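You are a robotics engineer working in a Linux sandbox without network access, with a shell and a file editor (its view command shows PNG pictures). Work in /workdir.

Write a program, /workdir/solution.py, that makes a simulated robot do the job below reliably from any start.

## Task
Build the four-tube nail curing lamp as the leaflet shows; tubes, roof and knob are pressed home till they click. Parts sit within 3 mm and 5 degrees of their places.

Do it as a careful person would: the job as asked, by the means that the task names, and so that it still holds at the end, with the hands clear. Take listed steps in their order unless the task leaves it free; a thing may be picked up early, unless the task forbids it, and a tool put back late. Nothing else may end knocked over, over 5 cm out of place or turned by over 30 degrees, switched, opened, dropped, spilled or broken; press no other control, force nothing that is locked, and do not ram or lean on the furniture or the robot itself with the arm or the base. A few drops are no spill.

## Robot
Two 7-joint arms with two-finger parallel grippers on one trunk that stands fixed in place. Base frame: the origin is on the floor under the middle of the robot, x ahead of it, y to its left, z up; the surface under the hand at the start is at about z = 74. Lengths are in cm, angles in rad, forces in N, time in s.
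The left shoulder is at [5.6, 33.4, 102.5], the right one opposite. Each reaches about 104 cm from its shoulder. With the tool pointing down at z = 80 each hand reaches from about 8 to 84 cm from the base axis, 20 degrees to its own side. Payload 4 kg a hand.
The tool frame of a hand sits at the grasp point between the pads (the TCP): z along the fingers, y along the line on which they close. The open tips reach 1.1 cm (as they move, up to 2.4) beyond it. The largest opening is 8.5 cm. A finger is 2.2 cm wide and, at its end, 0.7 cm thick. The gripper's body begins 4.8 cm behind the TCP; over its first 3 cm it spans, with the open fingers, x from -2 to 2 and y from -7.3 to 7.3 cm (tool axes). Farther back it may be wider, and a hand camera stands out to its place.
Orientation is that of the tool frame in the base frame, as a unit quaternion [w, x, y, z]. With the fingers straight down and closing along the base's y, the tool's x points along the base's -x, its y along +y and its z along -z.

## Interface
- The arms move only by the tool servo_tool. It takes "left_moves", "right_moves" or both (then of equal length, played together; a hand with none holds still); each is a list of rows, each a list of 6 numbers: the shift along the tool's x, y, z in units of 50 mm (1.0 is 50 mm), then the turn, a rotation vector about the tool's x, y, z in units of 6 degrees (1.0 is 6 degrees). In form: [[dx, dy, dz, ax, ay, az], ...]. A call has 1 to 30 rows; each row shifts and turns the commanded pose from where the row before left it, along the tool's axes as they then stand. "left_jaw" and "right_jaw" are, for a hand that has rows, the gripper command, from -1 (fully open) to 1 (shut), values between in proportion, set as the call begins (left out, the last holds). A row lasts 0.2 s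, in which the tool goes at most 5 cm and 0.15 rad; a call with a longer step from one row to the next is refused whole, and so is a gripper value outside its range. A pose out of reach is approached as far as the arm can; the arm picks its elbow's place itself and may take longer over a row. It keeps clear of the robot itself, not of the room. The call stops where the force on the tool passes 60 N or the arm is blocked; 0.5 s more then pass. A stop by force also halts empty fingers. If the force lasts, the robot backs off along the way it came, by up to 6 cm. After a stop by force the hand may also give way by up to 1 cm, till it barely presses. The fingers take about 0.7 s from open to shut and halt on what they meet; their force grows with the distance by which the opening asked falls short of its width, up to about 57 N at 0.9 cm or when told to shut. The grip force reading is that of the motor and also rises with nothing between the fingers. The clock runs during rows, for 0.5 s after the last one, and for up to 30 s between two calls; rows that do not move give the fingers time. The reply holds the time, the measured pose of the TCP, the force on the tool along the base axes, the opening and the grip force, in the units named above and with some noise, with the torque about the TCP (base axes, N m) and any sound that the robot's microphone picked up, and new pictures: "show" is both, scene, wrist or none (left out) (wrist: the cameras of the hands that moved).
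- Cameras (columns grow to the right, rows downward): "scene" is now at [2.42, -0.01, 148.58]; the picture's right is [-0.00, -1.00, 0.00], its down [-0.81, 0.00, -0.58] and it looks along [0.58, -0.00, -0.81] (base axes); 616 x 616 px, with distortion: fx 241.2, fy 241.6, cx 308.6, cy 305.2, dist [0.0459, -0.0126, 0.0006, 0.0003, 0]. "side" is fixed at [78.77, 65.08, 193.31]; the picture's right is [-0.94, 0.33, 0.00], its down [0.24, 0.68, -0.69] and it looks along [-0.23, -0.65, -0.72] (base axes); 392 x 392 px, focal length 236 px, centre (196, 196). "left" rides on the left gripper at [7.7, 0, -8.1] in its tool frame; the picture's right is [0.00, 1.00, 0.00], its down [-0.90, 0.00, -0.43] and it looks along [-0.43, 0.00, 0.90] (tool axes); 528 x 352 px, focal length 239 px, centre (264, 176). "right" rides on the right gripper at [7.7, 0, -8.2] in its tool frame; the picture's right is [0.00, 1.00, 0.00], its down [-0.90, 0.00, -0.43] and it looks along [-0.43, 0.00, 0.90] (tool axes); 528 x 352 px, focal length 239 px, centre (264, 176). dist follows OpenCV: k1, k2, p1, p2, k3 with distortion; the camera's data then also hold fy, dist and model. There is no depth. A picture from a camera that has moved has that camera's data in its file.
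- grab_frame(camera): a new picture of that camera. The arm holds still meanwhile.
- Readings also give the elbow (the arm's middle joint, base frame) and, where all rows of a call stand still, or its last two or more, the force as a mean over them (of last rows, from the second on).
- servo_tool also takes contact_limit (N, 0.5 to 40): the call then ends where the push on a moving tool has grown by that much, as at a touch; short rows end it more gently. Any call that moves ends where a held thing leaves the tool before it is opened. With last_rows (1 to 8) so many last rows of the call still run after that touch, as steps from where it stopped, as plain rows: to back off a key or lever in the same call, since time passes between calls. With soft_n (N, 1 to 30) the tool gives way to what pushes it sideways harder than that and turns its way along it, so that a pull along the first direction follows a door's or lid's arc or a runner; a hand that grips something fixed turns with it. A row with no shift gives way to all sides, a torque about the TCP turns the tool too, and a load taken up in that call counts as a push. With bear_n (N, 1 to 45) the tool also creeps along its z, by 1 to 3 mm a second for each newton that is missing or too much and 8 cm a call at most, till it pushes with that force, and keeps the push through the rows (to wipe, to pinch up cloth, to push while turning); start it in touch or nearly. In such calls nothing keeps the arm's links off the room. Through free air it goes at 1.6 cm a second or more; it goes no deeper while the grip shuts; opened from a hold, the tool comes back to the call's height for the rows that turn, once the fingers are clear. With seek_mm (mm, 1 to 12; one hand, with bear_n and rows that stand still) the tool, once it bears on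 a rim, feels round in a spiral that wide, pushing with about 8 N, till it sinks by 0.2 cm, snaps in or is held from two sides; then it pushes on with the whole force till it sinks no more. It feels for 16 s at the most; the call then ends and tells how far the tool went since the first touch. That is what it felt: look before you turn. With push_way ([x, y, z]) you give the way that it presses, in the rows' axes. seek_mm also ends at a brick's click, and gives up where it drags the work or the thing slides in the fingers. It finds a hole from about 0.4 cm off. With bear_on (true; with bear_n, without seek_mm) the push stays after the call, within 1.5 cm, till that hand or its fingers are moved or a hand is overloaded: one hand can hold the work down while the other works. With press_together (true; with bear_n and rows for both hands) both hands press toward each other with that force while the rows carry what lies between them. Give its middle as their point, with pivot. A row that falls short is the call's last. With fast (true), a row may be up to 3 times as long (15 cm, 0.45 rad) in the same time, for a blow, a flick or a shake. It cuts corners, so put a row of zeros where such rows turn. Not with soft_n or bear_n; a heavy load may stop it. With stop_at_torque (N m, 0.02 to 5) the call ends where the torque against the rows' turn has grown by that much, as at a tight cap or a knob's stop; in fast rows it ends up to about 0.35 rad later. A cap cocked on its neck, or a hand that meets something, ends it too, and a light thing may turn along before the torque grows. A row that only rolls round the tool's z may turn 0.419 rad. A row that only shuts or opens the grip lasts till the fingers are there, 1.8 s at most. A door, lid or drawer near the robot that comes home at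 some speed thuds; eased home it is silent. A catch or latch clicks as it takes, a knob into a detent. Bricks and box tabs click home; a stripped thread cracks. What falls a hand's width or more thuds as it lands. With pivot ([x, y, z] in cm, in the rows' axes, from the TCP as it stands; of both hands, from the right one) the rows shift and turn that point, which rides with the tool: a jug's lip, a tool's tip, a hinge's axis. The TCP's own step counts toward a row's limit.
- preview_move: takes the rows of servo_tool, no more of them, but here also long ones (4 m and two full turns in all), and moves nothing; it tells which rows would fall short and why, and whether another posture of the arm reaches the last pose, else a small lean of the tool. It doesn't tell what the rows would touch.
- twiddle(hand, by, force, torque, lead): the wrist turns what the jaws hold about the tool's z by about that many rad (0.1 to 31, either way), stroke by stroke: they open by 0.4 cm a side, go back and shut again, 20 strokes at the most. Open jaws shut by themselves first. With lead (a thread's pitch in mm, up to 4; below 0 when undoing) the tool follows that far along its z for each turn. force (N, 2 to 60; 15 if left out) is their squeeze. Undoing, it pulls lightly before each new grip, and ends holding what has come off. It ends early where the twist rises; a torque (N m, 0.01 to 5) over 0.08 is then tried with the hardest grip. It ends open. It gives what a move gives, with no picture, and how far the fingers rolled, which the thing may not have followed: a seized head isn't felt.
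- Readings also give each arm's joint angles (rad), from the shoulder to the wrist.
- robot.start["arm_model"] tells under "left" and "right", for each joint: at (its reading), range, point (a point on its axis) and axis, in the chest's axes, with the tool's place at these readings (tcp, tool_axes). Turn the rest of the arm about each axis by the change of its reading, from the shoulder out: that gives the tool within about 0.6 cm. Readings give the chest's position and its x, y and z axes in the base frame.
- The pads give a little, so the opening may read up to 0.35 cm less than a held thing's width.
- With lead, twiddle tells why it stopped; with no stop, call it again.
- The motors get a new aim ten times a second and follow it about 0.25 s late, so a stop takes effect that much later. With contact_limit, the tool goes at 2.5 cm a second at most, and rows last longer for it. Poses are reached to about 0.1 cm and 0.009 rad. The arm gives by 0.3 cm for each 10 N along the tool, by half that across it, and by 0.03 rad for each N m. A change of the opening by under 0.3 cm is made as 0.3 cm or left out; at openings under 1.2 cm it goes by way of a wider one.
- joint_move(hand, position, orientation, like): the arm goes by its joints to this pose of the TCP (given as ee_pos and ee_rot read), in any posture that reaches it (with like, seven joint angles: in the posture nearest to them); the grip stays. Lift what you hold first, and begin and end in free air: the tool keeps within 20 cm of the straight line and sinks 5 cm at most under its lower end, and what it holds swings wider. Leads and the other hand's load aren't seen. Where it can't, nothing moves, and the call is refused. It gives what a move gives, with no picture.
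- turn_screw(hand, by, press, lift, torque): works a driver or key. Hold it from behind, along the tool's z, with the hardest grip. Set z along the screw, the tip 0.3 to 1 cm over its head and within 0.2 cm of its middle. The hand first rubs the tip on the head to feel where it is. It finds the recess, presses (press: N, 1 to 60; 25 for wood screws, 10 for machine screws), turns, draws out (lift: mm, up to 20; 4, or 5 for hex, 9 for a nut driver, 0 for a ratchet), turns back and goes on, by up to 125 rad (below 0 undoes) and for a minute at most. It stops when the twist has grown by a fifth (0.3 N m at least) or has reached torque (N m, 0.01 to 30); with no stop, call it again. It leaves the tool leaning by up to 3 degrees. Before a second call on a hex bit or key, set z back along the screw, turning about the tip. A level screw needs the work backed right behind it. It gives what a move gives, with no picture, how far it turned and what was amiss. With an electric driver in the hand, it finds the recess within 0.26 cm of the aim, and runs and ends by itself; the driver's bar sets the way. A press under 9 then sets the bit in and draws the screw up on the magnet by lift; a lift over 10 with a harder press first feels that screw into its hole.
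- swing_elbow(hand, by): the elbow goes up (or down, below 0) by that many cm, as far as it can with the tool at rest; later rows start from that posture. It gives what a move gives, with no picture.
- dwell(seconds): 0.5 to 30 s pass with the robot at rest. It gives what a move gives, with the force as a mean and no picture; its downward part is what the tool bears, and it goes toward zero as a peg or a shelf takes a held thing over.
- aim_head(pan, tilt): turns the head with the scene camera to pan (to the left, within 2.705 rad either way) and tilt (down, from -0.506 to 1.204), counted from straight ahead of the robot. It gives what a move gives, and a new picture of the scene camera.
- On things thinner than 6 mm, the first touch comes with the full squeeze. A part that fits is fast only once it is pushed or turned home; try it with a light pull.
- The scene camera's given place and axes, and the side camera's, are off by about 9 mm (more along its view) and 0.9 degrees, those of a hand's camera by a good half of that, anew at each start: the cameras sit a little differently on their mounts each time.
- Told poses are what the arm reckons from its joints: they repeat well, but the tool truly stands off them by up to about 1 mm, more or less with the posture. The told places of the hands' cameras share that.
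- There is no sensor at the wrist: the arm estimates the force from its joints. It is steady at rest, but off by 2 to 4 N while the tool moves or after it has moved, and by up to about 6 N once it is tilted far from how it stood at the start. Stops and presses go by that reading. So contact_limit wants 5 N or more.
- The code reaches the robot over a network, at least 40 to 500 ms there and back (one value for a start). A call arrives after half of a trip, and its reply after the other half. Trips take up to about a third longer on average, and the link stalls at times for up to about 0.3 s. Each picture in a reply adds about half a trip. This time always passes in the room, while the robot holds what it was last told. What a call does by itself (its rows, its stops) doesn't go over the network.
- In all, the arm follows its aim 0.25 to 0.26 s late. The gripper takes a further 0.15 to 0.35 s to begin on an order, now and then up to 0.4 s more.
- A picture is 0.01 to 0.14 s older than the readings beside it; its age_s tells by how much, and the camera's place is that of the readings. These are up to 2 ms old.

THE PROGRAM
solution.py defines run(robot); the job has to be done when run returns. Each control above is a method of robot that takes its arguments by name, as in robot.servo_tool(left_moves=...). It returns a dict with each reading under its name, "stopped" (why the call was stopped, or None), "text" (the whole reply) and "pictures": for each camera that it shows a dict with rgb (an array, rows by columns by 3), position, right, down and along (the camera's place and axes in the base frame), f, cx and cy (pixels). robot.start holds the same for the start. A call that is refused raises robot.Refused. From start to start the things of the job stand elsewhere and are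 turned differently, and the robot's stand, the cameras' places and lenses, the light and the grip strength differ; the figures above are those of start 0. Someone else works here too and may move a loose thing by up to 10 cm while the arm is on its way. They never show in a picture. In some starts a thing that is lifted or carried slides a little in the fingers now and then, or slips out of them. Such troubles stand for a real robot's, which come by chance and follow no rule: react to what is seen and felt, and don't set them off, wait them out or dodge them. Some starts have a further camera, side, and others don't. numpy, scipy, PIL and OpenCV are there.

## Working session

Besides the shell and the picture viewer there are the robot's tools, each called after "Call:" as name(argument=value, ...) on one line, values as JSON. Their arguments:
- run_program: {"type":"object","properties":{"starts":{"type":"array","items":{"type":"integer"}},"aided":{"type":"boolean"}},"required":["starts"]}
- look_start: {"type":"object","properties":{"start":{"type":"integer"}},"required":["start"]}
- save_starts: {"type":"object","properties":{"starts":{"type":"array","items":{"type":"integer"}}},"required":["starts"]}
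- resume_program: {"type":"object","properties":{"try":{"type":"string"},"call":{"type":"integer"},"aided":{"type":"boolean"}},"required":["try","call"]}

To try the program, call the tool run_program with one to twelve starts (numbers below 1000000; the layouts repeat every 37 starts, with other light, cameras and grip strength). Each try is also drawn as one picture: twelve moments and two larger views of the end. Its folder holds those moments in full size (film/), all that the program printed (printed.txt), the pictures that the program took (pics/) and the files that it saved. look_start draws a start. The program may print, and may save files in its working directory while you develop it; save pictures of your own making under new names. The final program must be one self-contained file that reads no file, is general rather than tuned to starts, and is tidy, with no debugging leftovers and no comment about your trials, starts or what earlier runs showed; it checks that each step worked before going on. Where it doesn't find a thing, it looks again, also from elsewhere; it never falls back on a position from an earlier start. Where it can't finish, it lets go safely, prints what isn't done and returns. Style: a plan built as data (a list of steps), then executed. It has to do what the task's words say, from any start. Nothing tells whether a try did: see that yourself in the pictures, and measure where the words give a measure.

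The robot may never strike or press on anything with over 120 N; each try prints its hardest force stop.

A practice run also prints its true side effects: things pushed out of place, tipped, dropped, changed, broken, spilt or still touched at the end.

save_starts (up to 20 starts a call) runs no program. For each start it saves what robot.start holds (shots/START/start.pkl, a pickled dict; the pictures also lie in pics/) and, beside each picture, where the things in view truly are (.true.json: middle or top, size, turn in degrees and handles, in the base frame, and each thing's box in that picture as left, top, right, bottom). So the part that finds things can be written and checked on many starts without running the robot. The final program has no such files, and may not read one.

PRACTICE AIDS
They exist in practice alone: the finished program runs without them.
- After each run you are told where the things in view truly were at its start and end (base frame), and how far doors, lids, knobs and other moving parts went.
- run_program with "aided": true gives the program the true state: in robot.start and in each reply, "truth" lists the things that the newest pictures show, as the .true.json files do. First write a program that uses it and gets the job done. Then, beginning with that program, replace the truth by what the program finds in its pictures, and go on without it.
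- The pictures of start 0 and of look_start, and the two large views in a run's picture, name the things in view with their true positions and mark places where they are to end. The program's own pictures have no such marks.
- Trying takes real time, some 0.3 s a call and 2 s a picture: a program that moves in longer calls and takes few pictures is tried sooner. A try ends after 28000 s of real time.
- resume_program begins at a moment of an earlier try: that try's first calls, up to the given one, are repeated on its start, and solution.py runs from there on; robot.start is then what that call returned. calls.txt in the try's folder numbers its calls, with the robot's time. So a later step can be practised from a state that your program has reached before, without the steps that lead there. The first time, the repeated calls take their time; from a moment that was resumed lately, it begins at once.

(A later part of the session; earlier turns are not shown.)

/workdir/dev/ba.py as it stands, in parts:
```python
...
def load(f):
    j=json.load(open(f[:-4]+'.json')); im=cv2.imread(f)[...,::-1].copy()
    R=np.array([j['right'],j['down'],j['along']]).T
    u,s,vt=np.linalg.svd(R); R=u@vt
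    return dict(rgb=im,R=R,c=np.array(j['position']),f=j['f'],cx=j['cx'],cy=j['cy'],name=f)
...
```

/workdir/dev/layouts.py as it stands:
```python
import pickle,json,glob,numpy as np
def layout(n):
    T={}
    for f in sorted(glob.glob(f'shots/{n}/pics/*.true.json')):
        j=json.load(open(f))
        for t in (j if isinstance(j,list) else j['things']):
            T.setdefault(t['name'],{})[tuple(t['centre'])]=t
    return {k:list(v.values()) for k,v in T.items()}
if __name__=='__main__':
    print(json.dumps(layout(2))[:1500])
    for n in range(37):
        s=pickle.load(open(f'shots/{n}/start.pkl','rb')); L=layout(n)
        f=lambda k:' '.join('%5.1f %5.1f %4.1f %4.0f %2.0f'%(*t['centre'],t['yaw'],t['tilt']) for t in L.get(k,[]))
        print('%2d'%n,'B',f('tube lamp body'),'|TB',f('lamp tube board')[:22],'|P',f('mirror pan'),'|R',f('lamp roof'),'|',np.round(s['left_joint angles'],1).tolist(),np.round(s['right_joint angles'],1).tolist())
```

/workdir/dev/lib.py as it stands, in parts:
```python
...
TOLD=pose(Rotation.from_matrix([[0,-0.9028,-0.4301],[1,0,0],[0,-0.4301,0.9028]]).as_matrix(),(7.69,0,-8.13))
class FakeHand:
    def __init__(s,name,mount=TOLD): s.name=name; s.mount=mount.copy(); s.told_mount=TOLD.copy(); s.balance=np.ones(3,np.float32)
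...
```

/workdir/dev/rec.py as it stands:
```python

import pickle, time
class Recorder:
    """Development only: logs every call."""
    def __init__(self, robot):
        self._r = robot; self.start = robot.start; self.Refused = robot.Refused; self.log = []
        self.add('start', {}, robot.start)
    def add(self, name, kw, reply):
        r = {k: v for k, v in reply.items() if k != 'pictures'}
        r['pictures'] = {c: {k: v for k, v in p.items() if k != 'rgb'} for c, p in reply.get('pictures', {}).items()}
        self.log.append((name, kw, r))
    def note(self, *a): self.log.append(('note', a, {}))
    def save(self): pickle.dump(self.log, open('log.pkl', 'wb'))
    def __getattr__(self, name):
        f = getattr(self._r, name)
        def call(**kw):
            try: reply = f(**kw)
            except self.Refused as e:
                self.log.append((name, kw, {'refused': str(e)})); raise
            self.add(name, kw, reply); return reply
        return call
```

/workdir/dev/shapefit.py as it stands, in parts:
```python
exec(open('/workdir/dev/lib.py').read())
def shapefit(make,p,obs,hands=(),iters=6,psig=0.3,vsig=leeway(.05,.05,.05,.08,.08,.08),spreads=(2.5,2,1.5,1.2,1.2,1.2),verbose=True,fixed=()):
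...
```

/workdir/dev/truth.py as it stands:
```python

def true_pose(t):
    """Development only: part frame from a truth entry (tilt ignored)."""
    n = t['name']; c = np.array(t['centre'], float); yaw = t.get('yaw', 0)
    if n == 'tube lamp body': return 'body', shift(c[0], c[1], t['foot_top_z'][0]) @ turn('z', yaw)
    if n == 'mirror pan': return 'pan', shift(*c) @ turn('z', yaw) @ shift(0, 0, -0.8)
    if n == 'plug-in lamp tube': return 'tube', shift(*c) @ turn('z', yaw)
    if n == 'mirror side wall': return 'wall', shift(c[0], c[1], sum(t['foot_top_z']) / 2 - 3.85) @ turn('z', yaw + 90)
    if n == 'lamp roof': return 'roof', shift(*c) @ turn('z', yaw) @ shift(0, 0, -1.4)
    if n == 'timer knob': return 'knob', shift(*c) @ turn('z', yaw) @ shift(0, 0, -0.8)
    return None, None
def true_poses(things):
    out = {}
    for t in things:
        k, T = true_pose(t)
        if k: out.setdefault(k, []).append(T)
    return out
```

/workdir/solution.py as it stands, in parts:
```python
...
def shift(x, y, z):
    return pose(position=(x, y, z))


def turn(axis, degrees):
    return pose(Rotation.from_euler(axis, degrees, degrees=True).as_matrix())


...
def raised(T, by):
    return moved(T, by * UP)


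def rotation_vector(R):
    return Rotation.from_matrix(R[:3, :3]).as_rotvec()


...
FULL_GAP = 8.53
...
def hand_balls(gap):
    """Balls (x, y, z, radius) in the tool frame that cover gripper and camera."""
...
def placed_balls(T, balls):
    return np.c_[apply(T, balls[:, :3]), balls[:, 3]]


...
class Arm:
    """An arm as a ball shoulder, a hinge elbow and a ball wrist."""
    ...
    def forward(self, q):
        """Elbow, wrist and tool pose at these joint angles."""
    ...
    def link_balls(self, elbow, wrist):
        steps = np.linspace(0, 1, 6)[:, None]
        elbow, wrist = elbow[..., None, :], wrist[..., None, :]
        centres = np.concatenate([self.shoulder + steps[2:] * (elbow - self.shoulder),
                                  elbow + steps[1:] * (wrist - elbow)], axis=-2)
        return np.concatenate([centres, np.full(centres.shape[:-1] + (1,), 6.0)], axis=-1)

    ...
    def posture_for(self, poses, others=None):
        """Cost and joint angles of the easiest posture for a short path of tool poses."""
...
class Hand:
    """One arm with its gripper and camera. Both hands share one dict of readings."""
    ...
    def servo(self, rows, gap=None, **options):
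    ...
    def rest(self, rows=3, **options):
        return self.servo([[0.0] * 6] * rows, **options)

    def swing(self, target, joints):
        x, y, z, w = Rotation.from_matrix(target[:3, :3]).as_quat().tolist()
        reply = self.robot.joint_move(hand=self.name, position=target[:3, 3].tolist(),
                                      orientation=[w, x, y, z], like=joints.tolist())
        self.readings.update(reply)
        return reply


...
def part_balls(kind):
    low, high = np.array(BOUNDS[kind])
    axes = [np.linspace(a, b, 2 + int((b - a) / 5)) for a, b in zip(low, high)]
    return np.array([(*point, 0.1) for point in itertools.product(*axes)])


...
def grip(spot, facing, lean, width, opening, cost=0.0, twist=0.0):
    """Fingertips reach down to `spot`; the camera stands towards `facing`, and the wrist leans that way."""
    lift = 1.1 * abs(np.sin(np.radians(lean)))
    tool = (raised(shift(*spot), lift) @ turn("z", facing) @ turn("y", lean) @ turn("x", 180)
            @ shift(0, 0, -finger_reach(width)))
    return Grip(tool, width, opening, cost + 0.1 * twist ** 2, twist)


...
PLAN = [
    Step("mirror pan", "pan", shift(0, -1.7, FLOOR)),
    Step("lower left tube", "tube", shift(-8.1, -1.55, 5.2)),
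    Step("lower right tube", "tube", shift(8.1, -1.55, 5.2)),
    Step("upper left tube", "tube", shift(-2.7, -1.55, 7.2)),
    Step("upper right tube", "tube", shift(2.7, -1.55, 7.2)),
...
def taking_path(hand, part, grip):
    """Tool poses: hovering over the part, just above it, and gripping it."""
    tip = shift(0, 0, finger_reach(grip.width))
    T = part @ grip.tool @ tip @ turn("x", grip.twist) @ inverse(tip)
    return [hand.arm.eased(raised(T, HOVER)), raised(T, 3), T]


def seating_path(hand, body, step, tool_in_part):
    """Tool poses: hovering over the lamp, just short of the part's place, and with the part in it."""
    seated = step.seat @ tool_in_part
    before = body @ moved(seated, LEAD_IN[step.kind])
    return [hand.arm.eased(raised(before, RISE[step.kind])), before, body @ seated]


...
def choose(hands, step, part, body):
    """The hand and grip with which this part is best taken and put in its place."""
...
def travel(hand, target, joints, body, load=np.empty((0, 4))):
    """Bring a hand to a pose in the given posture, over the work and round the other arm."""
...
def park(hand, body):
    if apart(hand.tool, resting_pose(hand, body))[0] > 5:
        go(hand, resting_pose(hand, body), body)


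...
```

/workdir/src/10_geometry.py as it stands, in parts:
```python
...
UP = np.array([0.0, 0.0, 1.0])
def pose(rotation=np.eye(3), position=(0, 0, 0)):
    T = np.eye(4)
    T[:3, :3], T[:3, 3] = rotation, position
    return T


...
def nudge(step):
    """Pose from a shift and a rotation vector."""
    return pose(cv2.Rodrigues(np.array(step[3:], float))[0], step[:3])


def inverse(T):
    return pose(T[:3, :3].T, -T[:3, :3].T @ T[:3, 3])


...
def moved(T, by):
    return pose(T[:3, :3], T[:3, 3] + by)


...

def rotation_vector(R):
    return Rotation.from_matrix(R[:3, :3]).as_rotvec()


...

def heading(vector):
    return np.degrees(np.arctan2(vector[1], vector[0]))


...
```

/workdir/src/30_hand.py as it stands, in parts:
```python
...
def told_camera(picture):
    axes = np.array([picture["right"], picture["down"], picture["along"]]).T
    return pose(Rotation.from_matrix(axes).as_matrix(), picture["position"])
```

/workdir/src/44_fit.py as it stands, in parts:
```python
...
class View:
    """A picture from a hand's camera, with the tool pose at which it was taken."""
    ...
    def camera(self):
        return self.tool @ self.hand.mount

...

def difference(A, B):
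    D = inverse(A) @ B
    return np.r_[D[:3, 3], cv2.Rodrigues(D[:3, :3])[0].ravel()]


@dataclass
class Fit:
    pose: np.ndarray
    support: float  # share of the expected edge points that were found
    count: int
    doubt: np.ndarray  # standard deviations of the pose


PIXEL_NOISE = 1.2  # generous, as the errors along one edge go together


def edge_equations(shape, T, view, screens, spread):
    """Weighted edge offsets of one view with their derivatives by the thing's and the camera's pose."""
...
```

View /workdir/pics/m.png

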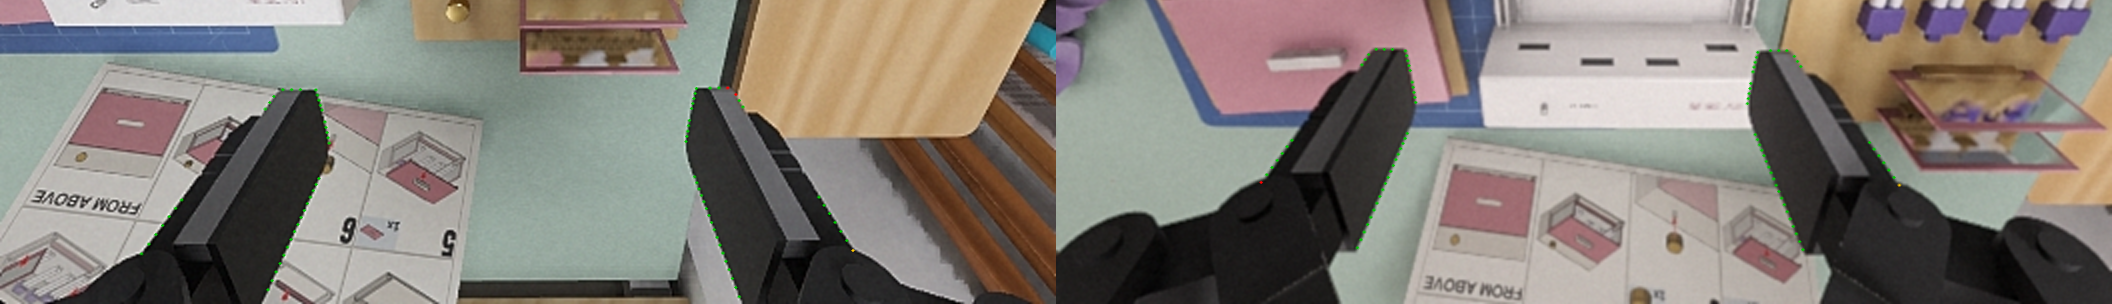

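```bash
cd /workdir && python3 - <<'EOF'
exec(open('dev/lib.py').read())
log=pickle.load(open('runs/012_start2/log.pkl','rb'))
print({k:v for k,v in log[3][2].items() if k not in('truth','text')})
print(log[8][2].keys(), log[8][2]['pictures'])
print(log[0][2]['pictures']['left'])
for i,(n,kw,r) in enumerate(log[:26]): print(i,n,r.get('t'),{k:(len(v) if 'moves' in k else v) for k,v in kw.items() if k not in('like','position','orientation')},r.get('stopped'))
import collections
print(set(str(r.get('stopped')) for n,kw,r in log))
print([r['text'] for n,kw,r in log if 'heard' in r.get('text','')][0])
print([ (k,v) for n,kw,r in log if 'heard' in r.get('text','') for k,v in r.items() if not k.startswith(('left','right','truth','text'))])
M=[]
for s in range(37):
    st=pickle.load(open(f'shots/{s}/start.pkl','rb'))
    for side in('left','right'):
        w,x,y,z=st[side+'_ee_rot']; T=pose(Rotation.from_quat([x,y,z,w]).as_matrix(),st[side+'_ee_pos'])
        M.append(difference(TOLD,inverse(T)@told_camera(st['pictures'][side])))
    if s<8: print(st['left_ee_pos'],st['right_ee_pos'],st['left_ee_rot'],st['chest position'])
print(np.mean(M,0),np.std(M,0),np.abs(M).max(0))
EOF
```

```text
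{'stopped': None, 't': 8.7, 'left_ee_pos': [46.04, 28.91, 109.5], 'left_ee_rot': [0.0, -0.001, 1.0, 0.0], 'left_ft_force': [-0.5, 0.4, -0.1], 'left_mean force': [-0.44, 0.24, -0.08], 'left_wrist_torque': [-0.04, -0.04, 0.08], 'left_finger_gap': 2.15, 'left_gripper_force': 0.0, 'left_joint angles': [2.358, -0.792, 1.316, 1.484, 0.789, 1.813, 2.236], 'left_elbow': [27.6, 53.1, 132.49], 'right_ee_pos': [38.0, -47.99, 104.05], 'right_ee_rot': [0.003, 0.385, 0.923, 0.001], 'right_ft_force': [-1.1, 0.1, 0.4], 'right_mean force': [-1.13, 0.02, 0.44], 'right_wrist_torque': [-0.03, -0.02, -0.03], 'right_finger_gap': 8.53, 'right_gripper_force': 0.0, 'right_joint angles': [-1.358, 0.295, -1.169, 1.723, 0.281, 1.306, 2.482], 'right_elbow': [7.59, -44.61, 142.91], "left joints allow a turn about the tool's z of": [1.047, -6.109], 'chest position': [-0.01, 0.01, 102.48], 'chest axes': [[1.0, 0.0, 0.0], [0.0, 1.0, 0.0], [0.0, 0.0, 1.0]], 'pictures': {}}
dict_keys(['stopped', 'text', 'taken', 'truth', 'pictures']) {'left': {'position': array([61.01, 43.61, 93.8 ]), 'right': array([1.   , 0.002, 0.002]), 'down': array([ 0.001, -0.901,  0.433]), 'along': array([ 0.002, -0.433, -0.901]), 'f': 238.6, 'cx': 264.0, 'cy': 176.0, 'age_s': 0.022}}
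{'position': array([ 38.36,  28.91, 117.63]), 'right': array([-0.001,  1.   , -0.001]), 'down': array([0.902, 0.001, 0.431]), 'along': array([ 0.431, -0.001, -0.902]), 'f': 238.6, 'cx': 264.0, 'cy': 176.0, 'age_s': 0.026}
0 start 0.0 {} None
1 joint_move 6.3 {'hand': 'right'} None
2 servo_tool 7.1 {'right_moves': 1} None
3 servo_tool 8.7 {'left_moves': 1, 'left_jaw': 0.4841735052754982} None
4 joint_move 21.1 {'hand': 'left'} None
5 servo_tool 21.9 {'left_moves': 1} None
6 grab_frame None {'camera': 'left'} None
7 servo_tool 23.1 {'left_moves': 2} None
8 grab_frame None {'camera': 'left'} None
9 servo_tool 24.5 {'left_moves': 3} None
10 servo_tool 26.4 {'left_moves': 3, 'left_jaw': 1.0} None
11 grab_frame None {'camera': 'left'} None
12 servo_tool 27.8 {'left_moves': 3} None
13 servo_tool 28.8 {'left_moves': 2} None
14 grab_frame None {'camera': 'left'} None
15 servo_tool 29.8 {'left_moves': 1} None
16 joint_move 33.4 {'hand': 'left'} None
17 servo_tool 34.4 {'left_moves': 1} None
18 grab_frame None {'camera': 'left'} None
19 servo_tool 35.8 {'left_moves': 3} None
20 servo_tool 36.6 {'left_moves': 1} None
21 grab_frame None {'camera': 'left'} None
22 servo_tool 37.7 {'left_moves': 1} None
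23 servo_tool 38.5 {'left_moves': 1} None
24 servo_tool 39.9 {'left_moves': 10, 'contact_limit': 7} stopped in row 4 (left hand): the force on the tool changed by as much as was asked; the commanded pose now lies on the row's line, as far along as the tool got
25 grab_frame None {'camera': 'left'} None
{"stopped in row 4 (left hand): the force on the tool changed by as much as was asked; the commanded pose now lies on the row's line, as far along as the tool got", "stopped in row 6 (left hand): the force on the tool changed by as much as was asked; the commanded pose now lies on the row's line, as far along as the tool got", "stopped in row 9 (right hand): the force on the tool changed by as much as was asked; the commanded pose now lies on the row's line, as far along as the tool got", "stopped in row 3 (left hand): the force on the tool changed by as much as was asked; the commanded pose now lies on the row's line, as far along as the tool got", "stopped in row 10 (left hand): the force on the tool changed by as much as was asked; the commanded pose now lies on the row's line, as far along as the tool got", 'None', "stopped in row 10 (right hand): the force on the tool changed by as much as was asked; the commanded pose now lies on the row's line, as far along as the tool got"}
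t: 221.4
left_ee_pos: [57.76, -5.0, 85.82]
left_ee_rot: [0.001, -0.129, 0.992, 0.0]
left_ft_force: [-5.7, 6.0, 21.3]
left_mean force: [-5.64, 5.88, 21.43]
left_wrist_torque: [0.13, 0.07, 0.26]
left_finger_gap: 2.15
left_gripper_force: 42.8
left_joint angles: [0.473, 0.998, -0.419, 0.925, 0.367, 1.279, 2.063]
left_elbow: [37.6, 17.5, 125.5]
right_ee_pos: [37.98, -48.02, 104.03]
right_ee_rot: [0.001, 0.382, 0.924, -0.003]
right_ft_force: [-0.1, 0.0, -0.3]
right_mean force: [-0.09, 0.03, -0.22]
right_wrist_torque: [0.06, -0.1, -0.09]
right_finger_gap: 4.0
right_gripper_force: 0.1
right_joint angles: [-1.34, 0.298, -1.157, 1.717, 0.288, 1.312, 2.482]
right_elbow: [7.8, -44.71, 142.88]
left joints allow a turn about the tool's z of: [1.222, -5.76]
chest position: [-0.06, 0.02, 102.48]
chest axes: [[1.0, 0.0, 0.0005], [0.0, 1.0, -0.0002], [-0.0005, 0.0002, 1.0]]
heard: snap
[('stopped', None), ('t', 221.4), ('chest position', [-0.06, 0.02, 102.48]), ('chest axes', [[1.0, 0.0, 0.0005], [0.0, 1.0, -0.0002], [-0.0005, 0.0002, 1.0]]), ('heard', 'snap'), ('pictures', {})]
[44.84, 30.76, 107.97] [44.42, -11.85, 107.63] [0.001, 0.0, 1.0, 0.0] [0.01, 0.02, 102.48]
[42.92, 33.42, 110.25] [45.36, -7.19, 109.89] [0.0, -0.001, 1.0, 0.0] [0.0, -0.0, 102.49]
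[46.04, 28.9, 109.5] [37.56, -1.88, 104.52] [0.0, -0.001, 1.0, 0.0] [-0.01, 0.01, 102.48]
[43.66, 32.37, 109.34] [45.4, -7.11, 103.33] [0.0, -0.001, 1.0, -0.001] [0.0, -0.01, 102.47]
[50.18, 20.8, 101.71] [47.39, -26.61, 104.43] [0.0, 0.0, 1.0, -0.001] [-0.02, -0.03, 102.49]
[47.69, 26.07, 107.16] [52.69, -13.4, 102.55] [0.0, 0.0, 1.0, 0.0] [-0.01, -0.01, 102.47]
[50.69, 36.89, 105.46] [37.49, -3.39, 104.33] [0.0, 0.0, 1.0, 0.0] [0.0, -0.0, 102.49]
[42.24, 18.17, 109.08] [49.38, -22.65, 104.72] [0.0, 0.0, 1.0, 0.0] [-0.02, 0.0, 102.5]
[-0.014 -0.007  0.011 -0.    -0.     0.   ] [0.038 0.046 0.055 0.001 0.001 0.001] [0.09  0.21  0.315 0.002 0.002 0.003]
```

```bash
cd /workdir && python3 - <<'EOF'
exec(open('dev/lib.py').read())
log=pickle.load(open('runs/012_start2/log.pkl','rb'))
cur={}
def tool(r,s):
    w,x,y,z=r[s+'_ee_rot']; return pose(Rotation.from_quat([x,y,z,w]).as_matrix(),r[s+'_ee_pos'])
prev=log[0][2]; cmd={}
for i,(n,kw,r) in enumerate(log[1:],1):
    if n=='joint_move':
        s=kw['hand']; w,x,y,z=kw['orientation']; cmd[s]=pose(Rotation.from_quat([x,y,z,w]).as_matrix(),kw['position']); d=difference(cmd[s],tool(r,s)); 
        if i<24 or i>150: print(i,'joint',d[:3],np.degrees(d[3:]))
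    if n=='servo_tool':
        s='left' if 'left_moves' in kw else 'right'; T=tool(prev,s); C=cmd.get(s,T)
        for row in kw[s+'_moves']:
            N=nudge([*np.array(row[:3])*5,*np.radians(np.array(row[3:])*6)]); T=T@N; C=C@N
        d=difference(T,tool(r,s)); e=difference(C,tool(r,s)); cmd[s]=C if not r['stopped'] else tool(r,s)
        if i<24 or i>180: print(i,len(kw[s+'_moves']),'from measured',d[:3].round(2),np.degrees(d[3:]).round(2),'chain',e[:3].round(2),np.degrees(e[3:]).round(2),r[s+'_ft_force'],'stop' if r['stopped'] else '')
    if 't' in r: prev=r
EOF
```

```text
1 joint [0.021 0.007 0.06 ] [-0.018  0.255 -0.227]
2 1 from measured [ 0.02 -0.01 -0.07] [-0.24 -0.27  0.28] chain [ 0.04 -0.   -0.01] [-0.26 -0.02  0.06] [-1.2, 0.1, 0.5] 
3 1 from measured [-0.01 -0.    0.  ] [0. 0. 0.] chain [-0.01 -0.    0.  ] [0. 0. 0.] [-0.5, 0.4, -0.1] 
4 joint [ 0.    -0.01   0.021] [0.081 0.081 0.162]
5 1 from measured [ 0.01  0.   -0.05] [ 0.08  0.08 -0.16] chain [ 0.01 -0.01 -0.03] [ 0.16  0.16 -0.  ] [0.4, -0.2, 0.9] 
7 2 from measured [-0.09  0.02  0.02] [-0.08 -0.24 -0.16] chain [-0.06 -0.01 -0.01] [ 0.08 -0.08 -0.16] [0.8, 0.3, 1.0] 
9 3 from measured [0.01 0.01 0.  ] [ 0.08 -0.08  0.4 ] chain [-0.06 -0.   -0.01] [ 0.16 -0.16  0.24] [0.0, -1.2, 2.9] 
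10 3 from measured [-0.   -0.   -0.01] [-0.08 -0.08  0.  ] chain [-0.06 -0.   -0.02] [ 0.08 -0.24  0.24] [0.0, -1.2, 2.9] 
12 3 from measured [ 0.03  0.01 -0.01] [-0.16  0.32 -0.16] chain [-0.01  0.01 -0.02] [-0.08  0.08  0.08] [0.3, 1.0, -0.5] 
13 2 from measured [ 0.   -0.01 -0.02] [-0.08 -0.24 -0.16] chain [-0.02 -0.01 -0.04] [-0.16 -0.16 -0.08] [-0.5, 2.8, 0.3] 
15 1 from measured [ 0.06 -0.04  0.03] [0.08 0.08 0.08] chain [ 0.05 -0.06 -0.01] [-0.08 -0.08  0.  ] [-0.4, 0.4, -0.3] 
16 joint [ 0.01   0.05  -0.019] [0.115 0.115 0.   ]
17 1 from measured [-0.02  0.   -0.04] [0. 0. 0.] chain [-0.01  0.05 -0.06] [0.11 0.11 0.  ] [0.5, -0.5, 1.8] 
19 3 from measured [-0.01 -0.01  0.09] [-0.34 -0.11 -0.11] chain [0.   0.02 0.03] [-0.23  0.   -0.11] [-0.6, 0.5, 1.2] 
20 1 from measured [-0.03 -0.03  0.  ] [ 0.23  0.11 -0.11] chain [-0.03 -0.01  0.03] [ 0.    0.11 -0.23] [-0.1, 0.9, -0.1] 
22 1 from measured [ 0.01 -0.02  0.02] [ 0.23  0.11 -0.11] chain [-0.02 -0.03  0.05] [ 0.23  0.23 -0.34] [-0.6, 2.0, -1.1] 
23 1 from measured [ 0.04  0.   -0.04] [-0.34 -0.23  0.34] chain [ 0.02 -0.03  0.02] [-0.11  0.    0.  ] [-1.5, 0.5, 0.7] 
181 3 from measured [-0.01  0.03  0.01] [ 0.14 -0.21 -0.29] chain [0.1  0.03 0.01] [ 0.06 -0.45 -0.29] [-0.2, 0.0, 0.0] 
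```

```bash
cd /workdir && cat > dev/x3.py <<'EOF'

def run(robot):
    robot = Recorder(robot); rd = dict(robot.start)
    L, R = Hand(robot, 'left', rd), Hand(robot, 'right', rd); L.other, R.other = R, L
    body = true_poses(robot.start['truth'])['body'][0]
    rng = np.random.default_rng(1); np.set_printoptions(precision=2, suppress=True, linewidth=200)
    out = open('out.txt', 'w')
    def err(T):
        d = difference(T, R.tool); return np.r_[d[:3], np.degrees(d[3:])]
    def rows(A, B, n):
        way = B[:3, 3] - A[:3, 3]; spin = rotation_vector(inverse(A) @ B); M = A[:3, :3]; o = []
        for _ in range(n):
            o.append([*(M.T @ way / n / 5).tolist(), *(np.degrees(spin) / n / 6).tolist()]); M = M @ cv2.Rodrigues(spin / n)[0]
        return o
    C = shift(52, -14, 98) @ turn('z', 180) @ turn('x', 180)
    R.swing(C, R.arm.posture_for([C])[1]); print('joint', err(C), file=out)
    for i in range(3): R.rest(1); print('  rest', err(C), file=out)
    H = C
    for k in range(9):
        T = H @ nudge([*rng.uniform(-5, 5, 3), *rng.uniform(-.15, .15, 3)])
        R.servo(rows(C, T, 4)); C = T; print('move', err(T), R.force, file=out)
        for i in range(2): R.rest(1); print('  rest', err(T), R.force, file=out)
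        if k % 3 == 2:
            R.rest(8); print('  long', err(T), R.force, file=out)
        for i in range(2):
            N = C @ inverse(R.tool) @ T; R.servo(rows(C, N, 1)); C = N; print('  corr', err(T), R.force, file=out)
            R.rest(1); print('  rest', err(T), file=out)
        N = raised(C, -1); R.servo(rows(C, N, 5)); C = N; print('  down', err(raised(T, -1)), file=out)
    out.close(); robot.save()
EOF
cat src/[1-6]*.py dev/truth.py dev/rec.py dev/x3.py > solution.py
```

```text
(no output)
```

Call:
run_program(starts=[4], aided=true)

```text
start 4: the program ran to its end; ended at 83 s after 79 calls; force stops 0; side effects: none; picture: runs/013_start4/film.png
truly, at the start (base frame, cm): tube lamp body middle [55.0, -13.0, 79.1], turned -90.0 degrees; mirror pan middle [43.8, -41.6, 76.1], turned -172.0 degrees; mirror side wall middle [66.0, 21.0, 78.6], turned -90.0 degrees; mirror side wall middle [71.0, 21.0, 78.6], turned -90.0 degrees; plug-in lamp tube middle [53.7, 27.0, 75.8], turned -90.0 degrees; plug-in lamp tube middle [53.7, 21.5, 75.8], turned -90.0 degrees; plug-in lamp tube middle [53.7, 16.0, 75.8], turned -90.0 degrees; plug-in lamp tube middle [53.7, 10.5, 75.8], turned -90.0 degrees; lamp roof middle [63.9, -42.9, 76.2], turned -85.0 degrees; timer knob middle [68.5, 7.5, 75.6], turned -90.0 degrees; lamp tube board middle [58.5, 16.5, 75.2], turned -90.0 degrees; lamp cover board middle [56.7, -43.5, 74.7], turned -85.0 degrees
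truly, at the end (base frame, cm): tube lamp body middle [55.0, -13.0, 79.1], turned -90.0 degrees; mirror pan middle [43.8, -41.6, 76.1], turned -172.0 degrees; mirror side wall middle [66.0, 21.0, 78.6], turned -90.0 degrees; mirror side wall middle [71.0, 21.0, 78.6], turned -90.0 degrees; plug-in lamp tube middle [53.7, 27.0, 75.8], turned -90.0 degrees; plug-in lamp tube middle [53.7, 21.5, 75.8], turned -90.0 degrees; plug-in lamp tube middle [53.7, 16.0, 75.8], turned -90.0 degrees; plug-in lamp tube middle [53.7, 10.5, 75.8], turned -90.0 degrees; lamp roof middle [63.9, -42.9, 76.2], turned -85.0 degrees; timer knob middle [68.5, 7.5, 75.6], turned -90.0 degrees; lamp tube board middle [58.5, 16.5, 75.2], turned -90.0 degrees; tube lamp leaflet middle [87.3, -11.1, 87.3], turned -94.0 degrees; lamp cover board middle [56.7, -43.5, 74.7], turned -85.0 degrees
```

```bash
cd /workdir && cat runs/013_start4/out.txt
```

```text
joint [-0.05 -0.03  0.04 -0.11  0.    0.11]
  rest [-0.04 -0.06  0.01 -0.11  0.    0.11]
  rest [-0.04 -0.06  0.01 -0.11  0.    0.11]
  rest [-0.04 -0.06  0.01 -0.11  0.    0.11]
move [-0.05 -0.01 -0.01  0.1  -0.08  0.17] [ 1.6  1.6 -1.6]
  rest [-0.03 -0.02 -0.02 -0.02 -0.08  0.18] [ 1.4  1.7 -1.4]
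  rest [-0.03 -0.02 -0.02 -0.02 -0.08  0.18] [ 1.4  1.7 -1.4]
  corr [-0.03 -0.02 -0.02 -0.02 -0.08  0.18] [ 1.5  1.7 -1.4]
  rest [-0.03 -0.02 -0.02 -0.02 -0.08  0.18]
  corr [ 0.13  0.09  0.13  0.07 -0.01 -0.52] [ 0.4  0.7 -0.4]
  rest [ 0.1   0.04  0.09 -0.04 -0.12 -0.39]
  down [ 0.07  0.06  0.07 -0.04 -0.12 -0.39]
move [ 0.03  0.02 -0.05 -0.14 -0.35  0.12] [-0.2  1.8  0.1]
  rest [ 0.03  0.05 -0.03 -0.14 -0.24  0.13] [-0.3  1.7  0. ]
  rest [ 0.03  0.05 -0.03 -0.14 -0.24  0.13] [-0.3  1.6  0.1]
  corr [-0.04 -0.04  0.05  0.09  0.22  0.17] [-0.1  1.2  0. ]
  rest [-0.04 -0.05  0.04  0.09  0.22  0.17]
  corr [ 0.01  0.05  0.07  0.11  0.25 -0.29] [-0.4  2.   0.3]
  rest [ 0.01  0.05  0.07  0.11  0.25 -0.29]
  down [-0.03  0.04  0.09  0.11  0.36 -0.28]
move [-0.08  0.02  0.01 -0.11 -0.14  0.18] [ 1.2  2.6 -1.6]
  rest [-0.03  0.04 -0.01 -0.23 -0.25  0.07] [-0.1  2.7 -0.5]
  rest [-0.03  0.04 -0.01 -0.23 -0.25  0.07] [-0.1  2.8 -0.4]
  long [-0.03  0.04 -0.01 -0.23 -0.25  0.07] [-0.1  2.8 -0.4]
  corr [-0.03  0.03  0.05 -0.    0.33  0.06] [-0.7  0.6 -0.7]
  rest [-0.04  0.    0.07 -0.    0.33  0.06]
  corr [ 0.05 -0.   -0.04  0.23 -0.36  0.04] [-0.1  0.1 -1.1]
  rest [ 0.07  0.01 -0.04  0.23 -0.36  0.04]
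  down [ 0.07 -0.02  0.03  0.35 -0.36  0.04]
move [ 0.01  0.06  0.06 -0.24  0.05 -0.12] [ 1.   1.1 -0.1]
  rest [-0.03  0.04  0.04 -0.12  0.04 -0.12] [-0.9  0.9 -0.1]
  rest [-0.03  0.04  0.04 -0.12  0.04 -0.12] [-0.9  0.9 -0.1]
  corr [-0.03  0.04  0.04 -0.12  0.04 -0.12] [-0.9  0.9 -0.1]
  rest [-0.03  0.04  0.04 -0.12  0.04 -0.12]
  corr [ 0.04 -0.03 -0.05  0.32 -0.24  0.44] [-0.7  2.2 -1.8]
  rest [ 0.05 -0.03  0.    0.32 -0.24  0.44]
  down [ 0.02 -0.02 -0.01  0.33 -0.13  0.45]
move [-0.02  0.01  0.06  0.04 -0.26  0.18] [ 0.3  2.1 -0.9]
  rest [-0.02  0.04  0.04 -0.06 -0.02  0.18] [-0.1  2.1 -0.4]
  rest [-0.02  0.03  0.04  0.06 -0.03  0.18] [ 0.   2.1 -0.4]
  corr [-0.03  0.02  0.03  0.03 -0.01 -0.28] [ 0.6  1.5 -2.1]
  rest [-0.02  0.04  0.05  0.03 -0.01 -0.28]
  corr [ 0.06  0.04 -0.06 -0.07 -0.14  0.19] [ 1.   1.8 -0.7]
  rest [ 0.04  0.03  0.02  0.05 -0.14  0.17]
  down [-0.01  0.01 -0.02  0.05 -0.14  0.17]
move [-0.02  0.08  0.06 -0.17  0.02  0.05] [-0.3  2.2  0.4]
  rest [ 0.02  0.06  0.1  -0.06 -0.1   0.06] [-0.1  1.6 -0.8]
  rest [ 0.02  0.06  0.1  -0.07 -0.22  0.06] [-0.1  1.6 -0.8]
  long [ 0.02  0.06  0.1  -0.06 -0.1   0.06] [ 0.   1.6 -0.8]
  corr [-0.02 -0.08 -0.01 -0.17 -0.09  0.06] [-1.3  1.6 -0.8]
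  rest [-0.02 -0.07  0.   -0.06 -0.1   0.06]
  corr [0.04 0.04 0.   0.19 0.23 0.05] [ 0.6  2.9 -0.2]
  rest [ 0.03  0.04 -0.02  0.19  0.23  0.05]
  down [-0.05  0.1   0.01  0.19  0.23  0.05]
move [-0.05  0.1   0.13 -0.06 -0.03  0.13] [0.  1.4 0.1]
  rest [-0.02  0.05  0.09 -0.06 -0.14  0.13] [-0.2  1.1  0.4]
  rest [-0.02  0.05  0.09 -0.06 -0.14  0.13] [-0.1  1.1  0.3]
  corr [-0.06 -0.05 -0.02 -0.06 -0.14  0.13] [-1.3  1.6  0. ]
  rest [-0.06 -0.04 -0.01 -0.06 -0.14  0.13]
  corr [ 0.08  0.04  0.04  0.21  0.45 -0.29] [1.9 3.5 0.5]
  rest [ 0.06  0.04  0.02  0.2   0.34 -0.41]
  down [ 0.09 -0.01  0.04  0.21  0.45 -0.29]
move [-0.07  0.01  0.04 -0.18 -0.41 -0.11] [-0.3  1.5 -0.4]
  rest [-0.06  0.    0.06 -0.17 -0.3  -0.11] [-0.3  1.5 -0.4]
  rest [-0.06  0.    0.06 -0.17 -0.3  -0.11] [-0.3  1.5 -0.4]
  corr [ 0.04  0.04  0.03 -0.04  0.16 -0.11] [ 0.4  1.8 -0.3]
  rest [ 0.04  0.02  0.01 -0.04  0.16 -0.11]
  corr [-0.09 -0.01  0.02  0.08  0.27  0.47] [ 1.9  1.4 -0.2]
  rest [-0.04  0.    0.03  0.08  0.27  0.35]
  down [-0.   -0.03  0.03  0.08  0.27  0.35]
move [ 0.02  0.01  0.12  0.11  0.24 -0.28] [ 0.4  1.5 -2.8]
  rest [ 0.03 -0.01  0.08 -0.01  0.13 -0.27] [ 0.3  0.6 -3. ]
  rest [ 0.03 -0.01  0.08 -0.01  0.13 -0.27] [ 0.3  0.6 -2.9]
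  long [ 0.03 -0.01  0.08 -0.01  0.13 -0.27] [ 0.2  0.6 -2.9]
  corr [-0.1   0.02 -0.01  0.01  0.15  0.19] [ 2.1  2.2 -1. ]
  rest [-0.09  0.01  0.    0.01  0.15  0.19]
  corr [-0.    0.   -0.02 -0.24 -0.52  0.34] [1.  2.5 0.1]
  rest [ 0.    0.02  0.03 -0.24 -0.41  0.22]
  down [ 0.05  0.03  0.08 -0.24 -0.41  0.34]
```

```bash
cd /workdir && cat > src/30_hand.py <<'EOF'


class Hand:
    """One arm with its gripper and camera. Both hands share one dict of readings."""

    def __init__(self, robot, name, readings):
        self.robot, self.name, self.readings = robot, name, readings
        self.arm = Arm(robot.start["arm_model"][name], np.array(robot.start["chest position"]))
        self.side = np.sign(self.arm.shoulder[1])
        self.other = None
        self.aim = self.tool  # the commanded pose, from which the next rows count
        picture = robot.start["pictures"][name]
        axes = np.array([picture["right"], picture["down"], picture["along"]]).T
        self.told_mount = inverse(self.tool) @ pose(Rotation.from_matrix(axes).as_matrix(), picture["position"])
        self.mount = self.told_mount
        self.balance = np.ones(3, np.float32)

    @property
    def tool(self):
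        w, x, y, z = self.readings[self.name + "_ee_rot"]
        return pose(Rotation.from_quat([x, y, z, w]).as_matrix(), self.readings[self.name + "_ee_pos"])

    @property
    def gap(self):
        return self.readings[self.name + "_finger_gap"]

    @property
    def force(self):
        return np.array(self.readings[self.name + "_ft_force"])

    @property
    def joints(self):
        return np.array(self.readings[self.name + "_joint angles"])

    def balls(self):
        elbow, wrist, _ = self.arm.forward(self.joints)
        return np.r_[self.arm.link_balls(elbow, wrist), placed_balls(self.tool, hand_balls(self.gap))]

    def follow(self, poses, gap=None, **options):
        """Send one row for each of up to 30 tool poses."""
        chain = [self.aim, *poses]
        steps = [difference(A, B) for A, B in zip(chain, poses)]
        rows = [[*(step[:3] / 5).tolist(), *(np.degrees(step[3:]) / 6).tolist()] for step in steps]
        if gap is not None:
            options[self.name + "_jaw"] = float(np.clip(1 - 2 * gap / FULL_GAP, -1, 1))
        reply = self.robot.servo_tool(**{self.name + "_moves": rows}, **options)
        self.readings.update(reply)
        self.aim = chain[-1]
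        if reply["stopped"]:
            line = [between(A, B, share) for A, B in zip(chain, poses) for share in np.linspace(0, 1, 11)]
            self.aim = min(line, key=lambda T: np.linalg.norm(difference(T, self.tool) * (1, 1, 1, 10, 10, 10)))
        return reply

    def move(self, target, stride=4.0, rest=0, **options):
        """Go straight to a tool pose, by rows of at most `stride`."""
        distance, angle = apart(self.aim, target)
        count = int(np.clip(np.ceil(max(distance / stride, angle / 7)), 1, 30 - rest))
        path = [between(self.aim, target, (row + 1) / count) for row in range(count)]
        return self.follow(path + [target] * rest, **options)

    def move_by(self, way, **options):
        return self.move(moved(self.aim, way), **options)

    def rest(self, rows=3, **options):
        return self.follow([self.aim] * rows, **options)

    def press(self, way, force, rows=4, **options):
        """Bear along a way in the base frame; returns how far the tool went along it."""
        before = self.tool[:3, 3]
        reply = self.rest(rows, bear_n=force, push_way=(self.aim[:3, :3].T @ way).tolist(), **options)
        self.aim = moved(self.aim, self.tool[:3, 3] - before)
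        return reply

    def reset_aim(self):
        """In free air: give up an aim that the arm plainly does not stand at."""
        distance, angle = apart(self.aim, self.tool)
        if distance > 0.2 or angle > 0.7:
            self.aim = self.tool

    def swing(self, target, joints):
        x, y, z, w = Rotation.from_matrix(target[:3, :3]).as_quat().tolist()
        reply = self.robot.joint_move(hand=self.name, position=target[:3, 3].tolist(),
                                      orientation=[w, x, y, z], like=joints.tolist())
        self.readings.update(reply)
        self.aim = self.tool if reply["stopped"] else target
        return reply

    def look(self, **options):
        picture = self.rest(1, show="wrist", **options)["pictures"][self.name]
        return View(self, picture, self.tool, self.gap)
EOF
python3 - <<'EOF'
s=open('/workdir/src/44_fit.py').read()
a=s.index('def difference(A, B):'); b=s.index('@dataclass\nclass Fit')
s=s[:a]+s[b:]
open('/workdir/src/44_fit.py','w').write(s)
s=open('/workdir/src/10_geometry.py').read()
a=s.index('def rotation_vector(R):'); b=s.index('def heading(')
s=s[:a]+'''def difference(A, B):
    """Shift and rotation vector from one pose to another, along the first one's axes."""
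    D = inverse(A) @ B
    return np.r_[D[:3, 3], Rotation.from_matrix(D[:3, :3]).as_rotvec()]


def between(A, B, share):
    return A @ nudge(share * difference(A, B))


def apart(A, B):
    """Distance and angle (degrees) between two poses."""
    step = difference(A, B)
    return np.linalg.norm(step[:3]), np.degrees(np.linalg.norm(step[3:]))


'''+s[b:]
open('/workdir/src/10_geometry.py','w').write(s)
s=open('/workdir/dev/lib.py').read()
s=s.replace("class FakeHand","def told_camera(p): return pose(Rotation.from_matrix(np.array([p['right'],p['down'],p['along']]).T).as_matrix(),p['position'])\nclass FakeHand")
open('/workdir/dev/lib.py','w').write(s)
EOF
cat > dev/x4.py <<'EOF'

def run(robot):
    robot = Recorder(robot); rd = dict(robot.start)
    L, R = Hand(robot, 'left', rd), Hand(robot, 'right', rd); L.other, R.other = R, L
    W = true_poses(robot.start['truth']); body = W['body'][0]; out = open('out.txt', 'w')
    np.set_printoptions(precision=2, suppress=True, linewidth=200)
    def pic(h, *kinds):
        r = robot.grab_frame(camera=h.name); P = true_poses(r['truth'])
        for k in kinds:
            for T in P.get(k, []):
                T = inverse(body) @ T
                if np.abs(T[:2, 3]).max() < 15: print('      ', len(robot.log), k, np.round(T[:3, 3], 2), round(heading(T[:, 0])), [t['tilt'] for t in r['truth'] if k in t['name']], file=out)
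    def say(h, tag, ref):
        d = difference(body @ step.seat, h.tool @ inverse(ref))
        ex = [l[:250] for l in robot.log[-1][2]['text'].split('\n') if not l.startswith(('t:', 'left', 'right', 'chest'))]
        print(len(robot.log), rd['t'], tag, d[:3], np.degrees(d[3:]), 'F', np.round(h.force @ body[:3, :3], 1), 'g', h.gap, *ex, file=out)
    def fetch(step, part):
        c = choose([L, R], step, part, body); h = c.hand
        park(h.other, body)
        path = taking_path(h, part, c.grip)
        h.rest(1, gap=c.grip.opening)
        travel(h, path[0], c.take_joints, body)
        h.move(path[1]); h.move(path[2], stride=1); h.rest(gap=0)
        h.move(path[1], stride=1); h.move(path[0])
        path = seating_path(h, body, step, c.spin @ c.grip.tool)
        travel(h, path[0], c.seat_joints, body, placed_balls(inverse(c.grip.tool), part_balls(step.kind)))
        h.move(path[1]); pic(h, step.kind)
        return c, h, path
    try:
        step = PLAN[5]
        c, h, path = fetch(step, sorted(W['wall'], key=lambda T: T[0, 3])[0]); G = c.spin @ c.grip.tool
        offs = [(.15, 0, 0), (-.15, .1, .3), (.1, -.25, -.6), (-.25, -.2, 0), (0, 0, 1)]
        for off in offs:
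            S = body @ step.seat @ shift(off[0], off[1], 0) @ turn('z', off[2]); T = S @ G
            h.move(raised(T, 2)); h.reset_aim(); h.move(raised(T, 1.6)); h.move(raised(T, -.4), stride=.2, contact_limit=5); say(h, 'A' + str(off), G)
            h.press(-UP, 10, 3, seek_mm=4); say(h, '   seek', G); pic(h, 'wall')
            h.move_by(2 * UP, stride=.5); h.reset_aim()
        for off in offs:
            S = body @ step.seat @ shift(off[0], off[1], 0) @ turn('z', off[2])
            corner = shift(0, 7.25, 0)
            at = lambda x, y, z, pitch: S @ shift(x, y, z) @ corner @ turn('x', -pitch) @ inverse(corner) @ G
            h.move(at(0, -.5, 2, 3)); h.reset_aim(); h.move(at(0, -.5, 1.6, 3)); h.move(at(0, -.5, .7, 3), stride=.15, contact_limit=5); say(h, 'B' + str(off), G)
            h.move(at(0, -.5, .95, 3)); say(h, '   load', G)
            h.follow([at(x, -.5, .95, 3) for x in (.1, .2, .3, .4, .2, 0, -.1, -.2, -.3, -.4, -.2, 0)]); say(h, '   sweep', G)
            h.move(at(0, -.5, .7, 3)); say(h, '   lower', G)
            h.move(at(0, .5, .7, 3), stride=.1, contact_limit=5); say(h, '   slide', G)
            y = difference(S, h.aim @ inverse(G) @ corner)[1] - 7.25
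            h.move(at(0, y - .1, .7, 0), stride=.1, contact_limit=8); say(h, '   level', G)
            h.move(at(0, y - .1, -.4, 0), stride=.2, contact_limit=8); say(h, '   down', G); pic(h, 'wall', 'body')
            h.move_by(2 * UP, stride=.5); h.reset_aim()
    finally: out.close(); robot.save()
EOF
cat src/[1-6]*.py dev/truth.py dev/rec.py dev/x4.py > solution.py
```

```text
(no output)
```

Call:
run_program(starts=[4], aided=true)

```text
start 4: the program ran to its end; ended at 210 s after 100 calls; force stops 0; side effects: ul wall0 is still touched; picture: runs/014_start4/film.png
truly, at the start (base frame, cm): tube lamp body middle [55.0, -13.0, 79.1], turned -90.0 degrees; mirror pan middle [43.8, -41.6, 76.1], turned -172.0 degrees; mirror side wall middle [66.0, 21.0, 78.6], turned -90.0 degrees; mirror side wall middle [71.0, 21.0, 78.6], turned -90.0 degrees; plug-in lamp tube middle [53.7, 27.0, 75.8], turned -90.0 degrees; plug-in lamp tube middle [53.7, 21.5, 75.8], turned -90.0 degrees; plug-in lamp tube middle [53.7, 16.0, 75.8], turned -90.0 degrees; plug-in lamp tube middle [53.7, 10.5, 75.8], turned -90.0 degrees; lamp roof middle [63.9, -42.9, 76.2], turned -85.0 degrees; timer knob middle [68.5, 7.5, 75.6], turned -90.0 degrees; lamp tube board middle [58.5, 16.5, 75.2], turned -90.0 degrees; lamp cover board middle [56.7, -43.5, 74.7], turned -85.0 degrees
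truly, at the end (base frame, cm): tube lamp body middle [54.9, -12.9, 79.1], turned -90.0 degrees; mirror pan middle [43.8, -41.6, 76.1], turned -172.0 degrees; mirror side wall middle [52.2, -2.0, 82.4], turned -179.0 degrees; mirror side wall middle [71.0, 21.0, 78.6], turned -90.0 degrees; plug-in lamp tube middle [53.7, 27.0, 75.8], turned -90.0 degrees; plug-in lamp tube middle [53.7, 21.5, 75.8], turned -90.0 degrees; plug-in lamp tube middle [53.7, 16.0, 75.8], turned -90.0 degrees; plug-in lamp tube middle [53.7, 10.5, 75.8], turned -90.0 degrees; lamp roof middle [63.9, -42.9, 76.2], turned -85.0 degrees; timer knob middle [68.5, 7.5, 75.6], turned -90.0 degrees; lamp tube board middle [58.5, 16.5, 75.2], turned -90.0 degrees; lamp cover board middle [56.7, -43.5, 74.7], turned -85.0 degrees; tube lamp leaflet middle [87.3, -11.1, 87.3], turned -94.0 degrees; purple towel middle [58.4, -71.7, 76.2], its own corners [[58.4, -64.2, 74.3], [46.9, -73.8, 74.9], [68.4, -78.3, 74.3], [55.9, -64.5, 79.7]], 29% lying open
```

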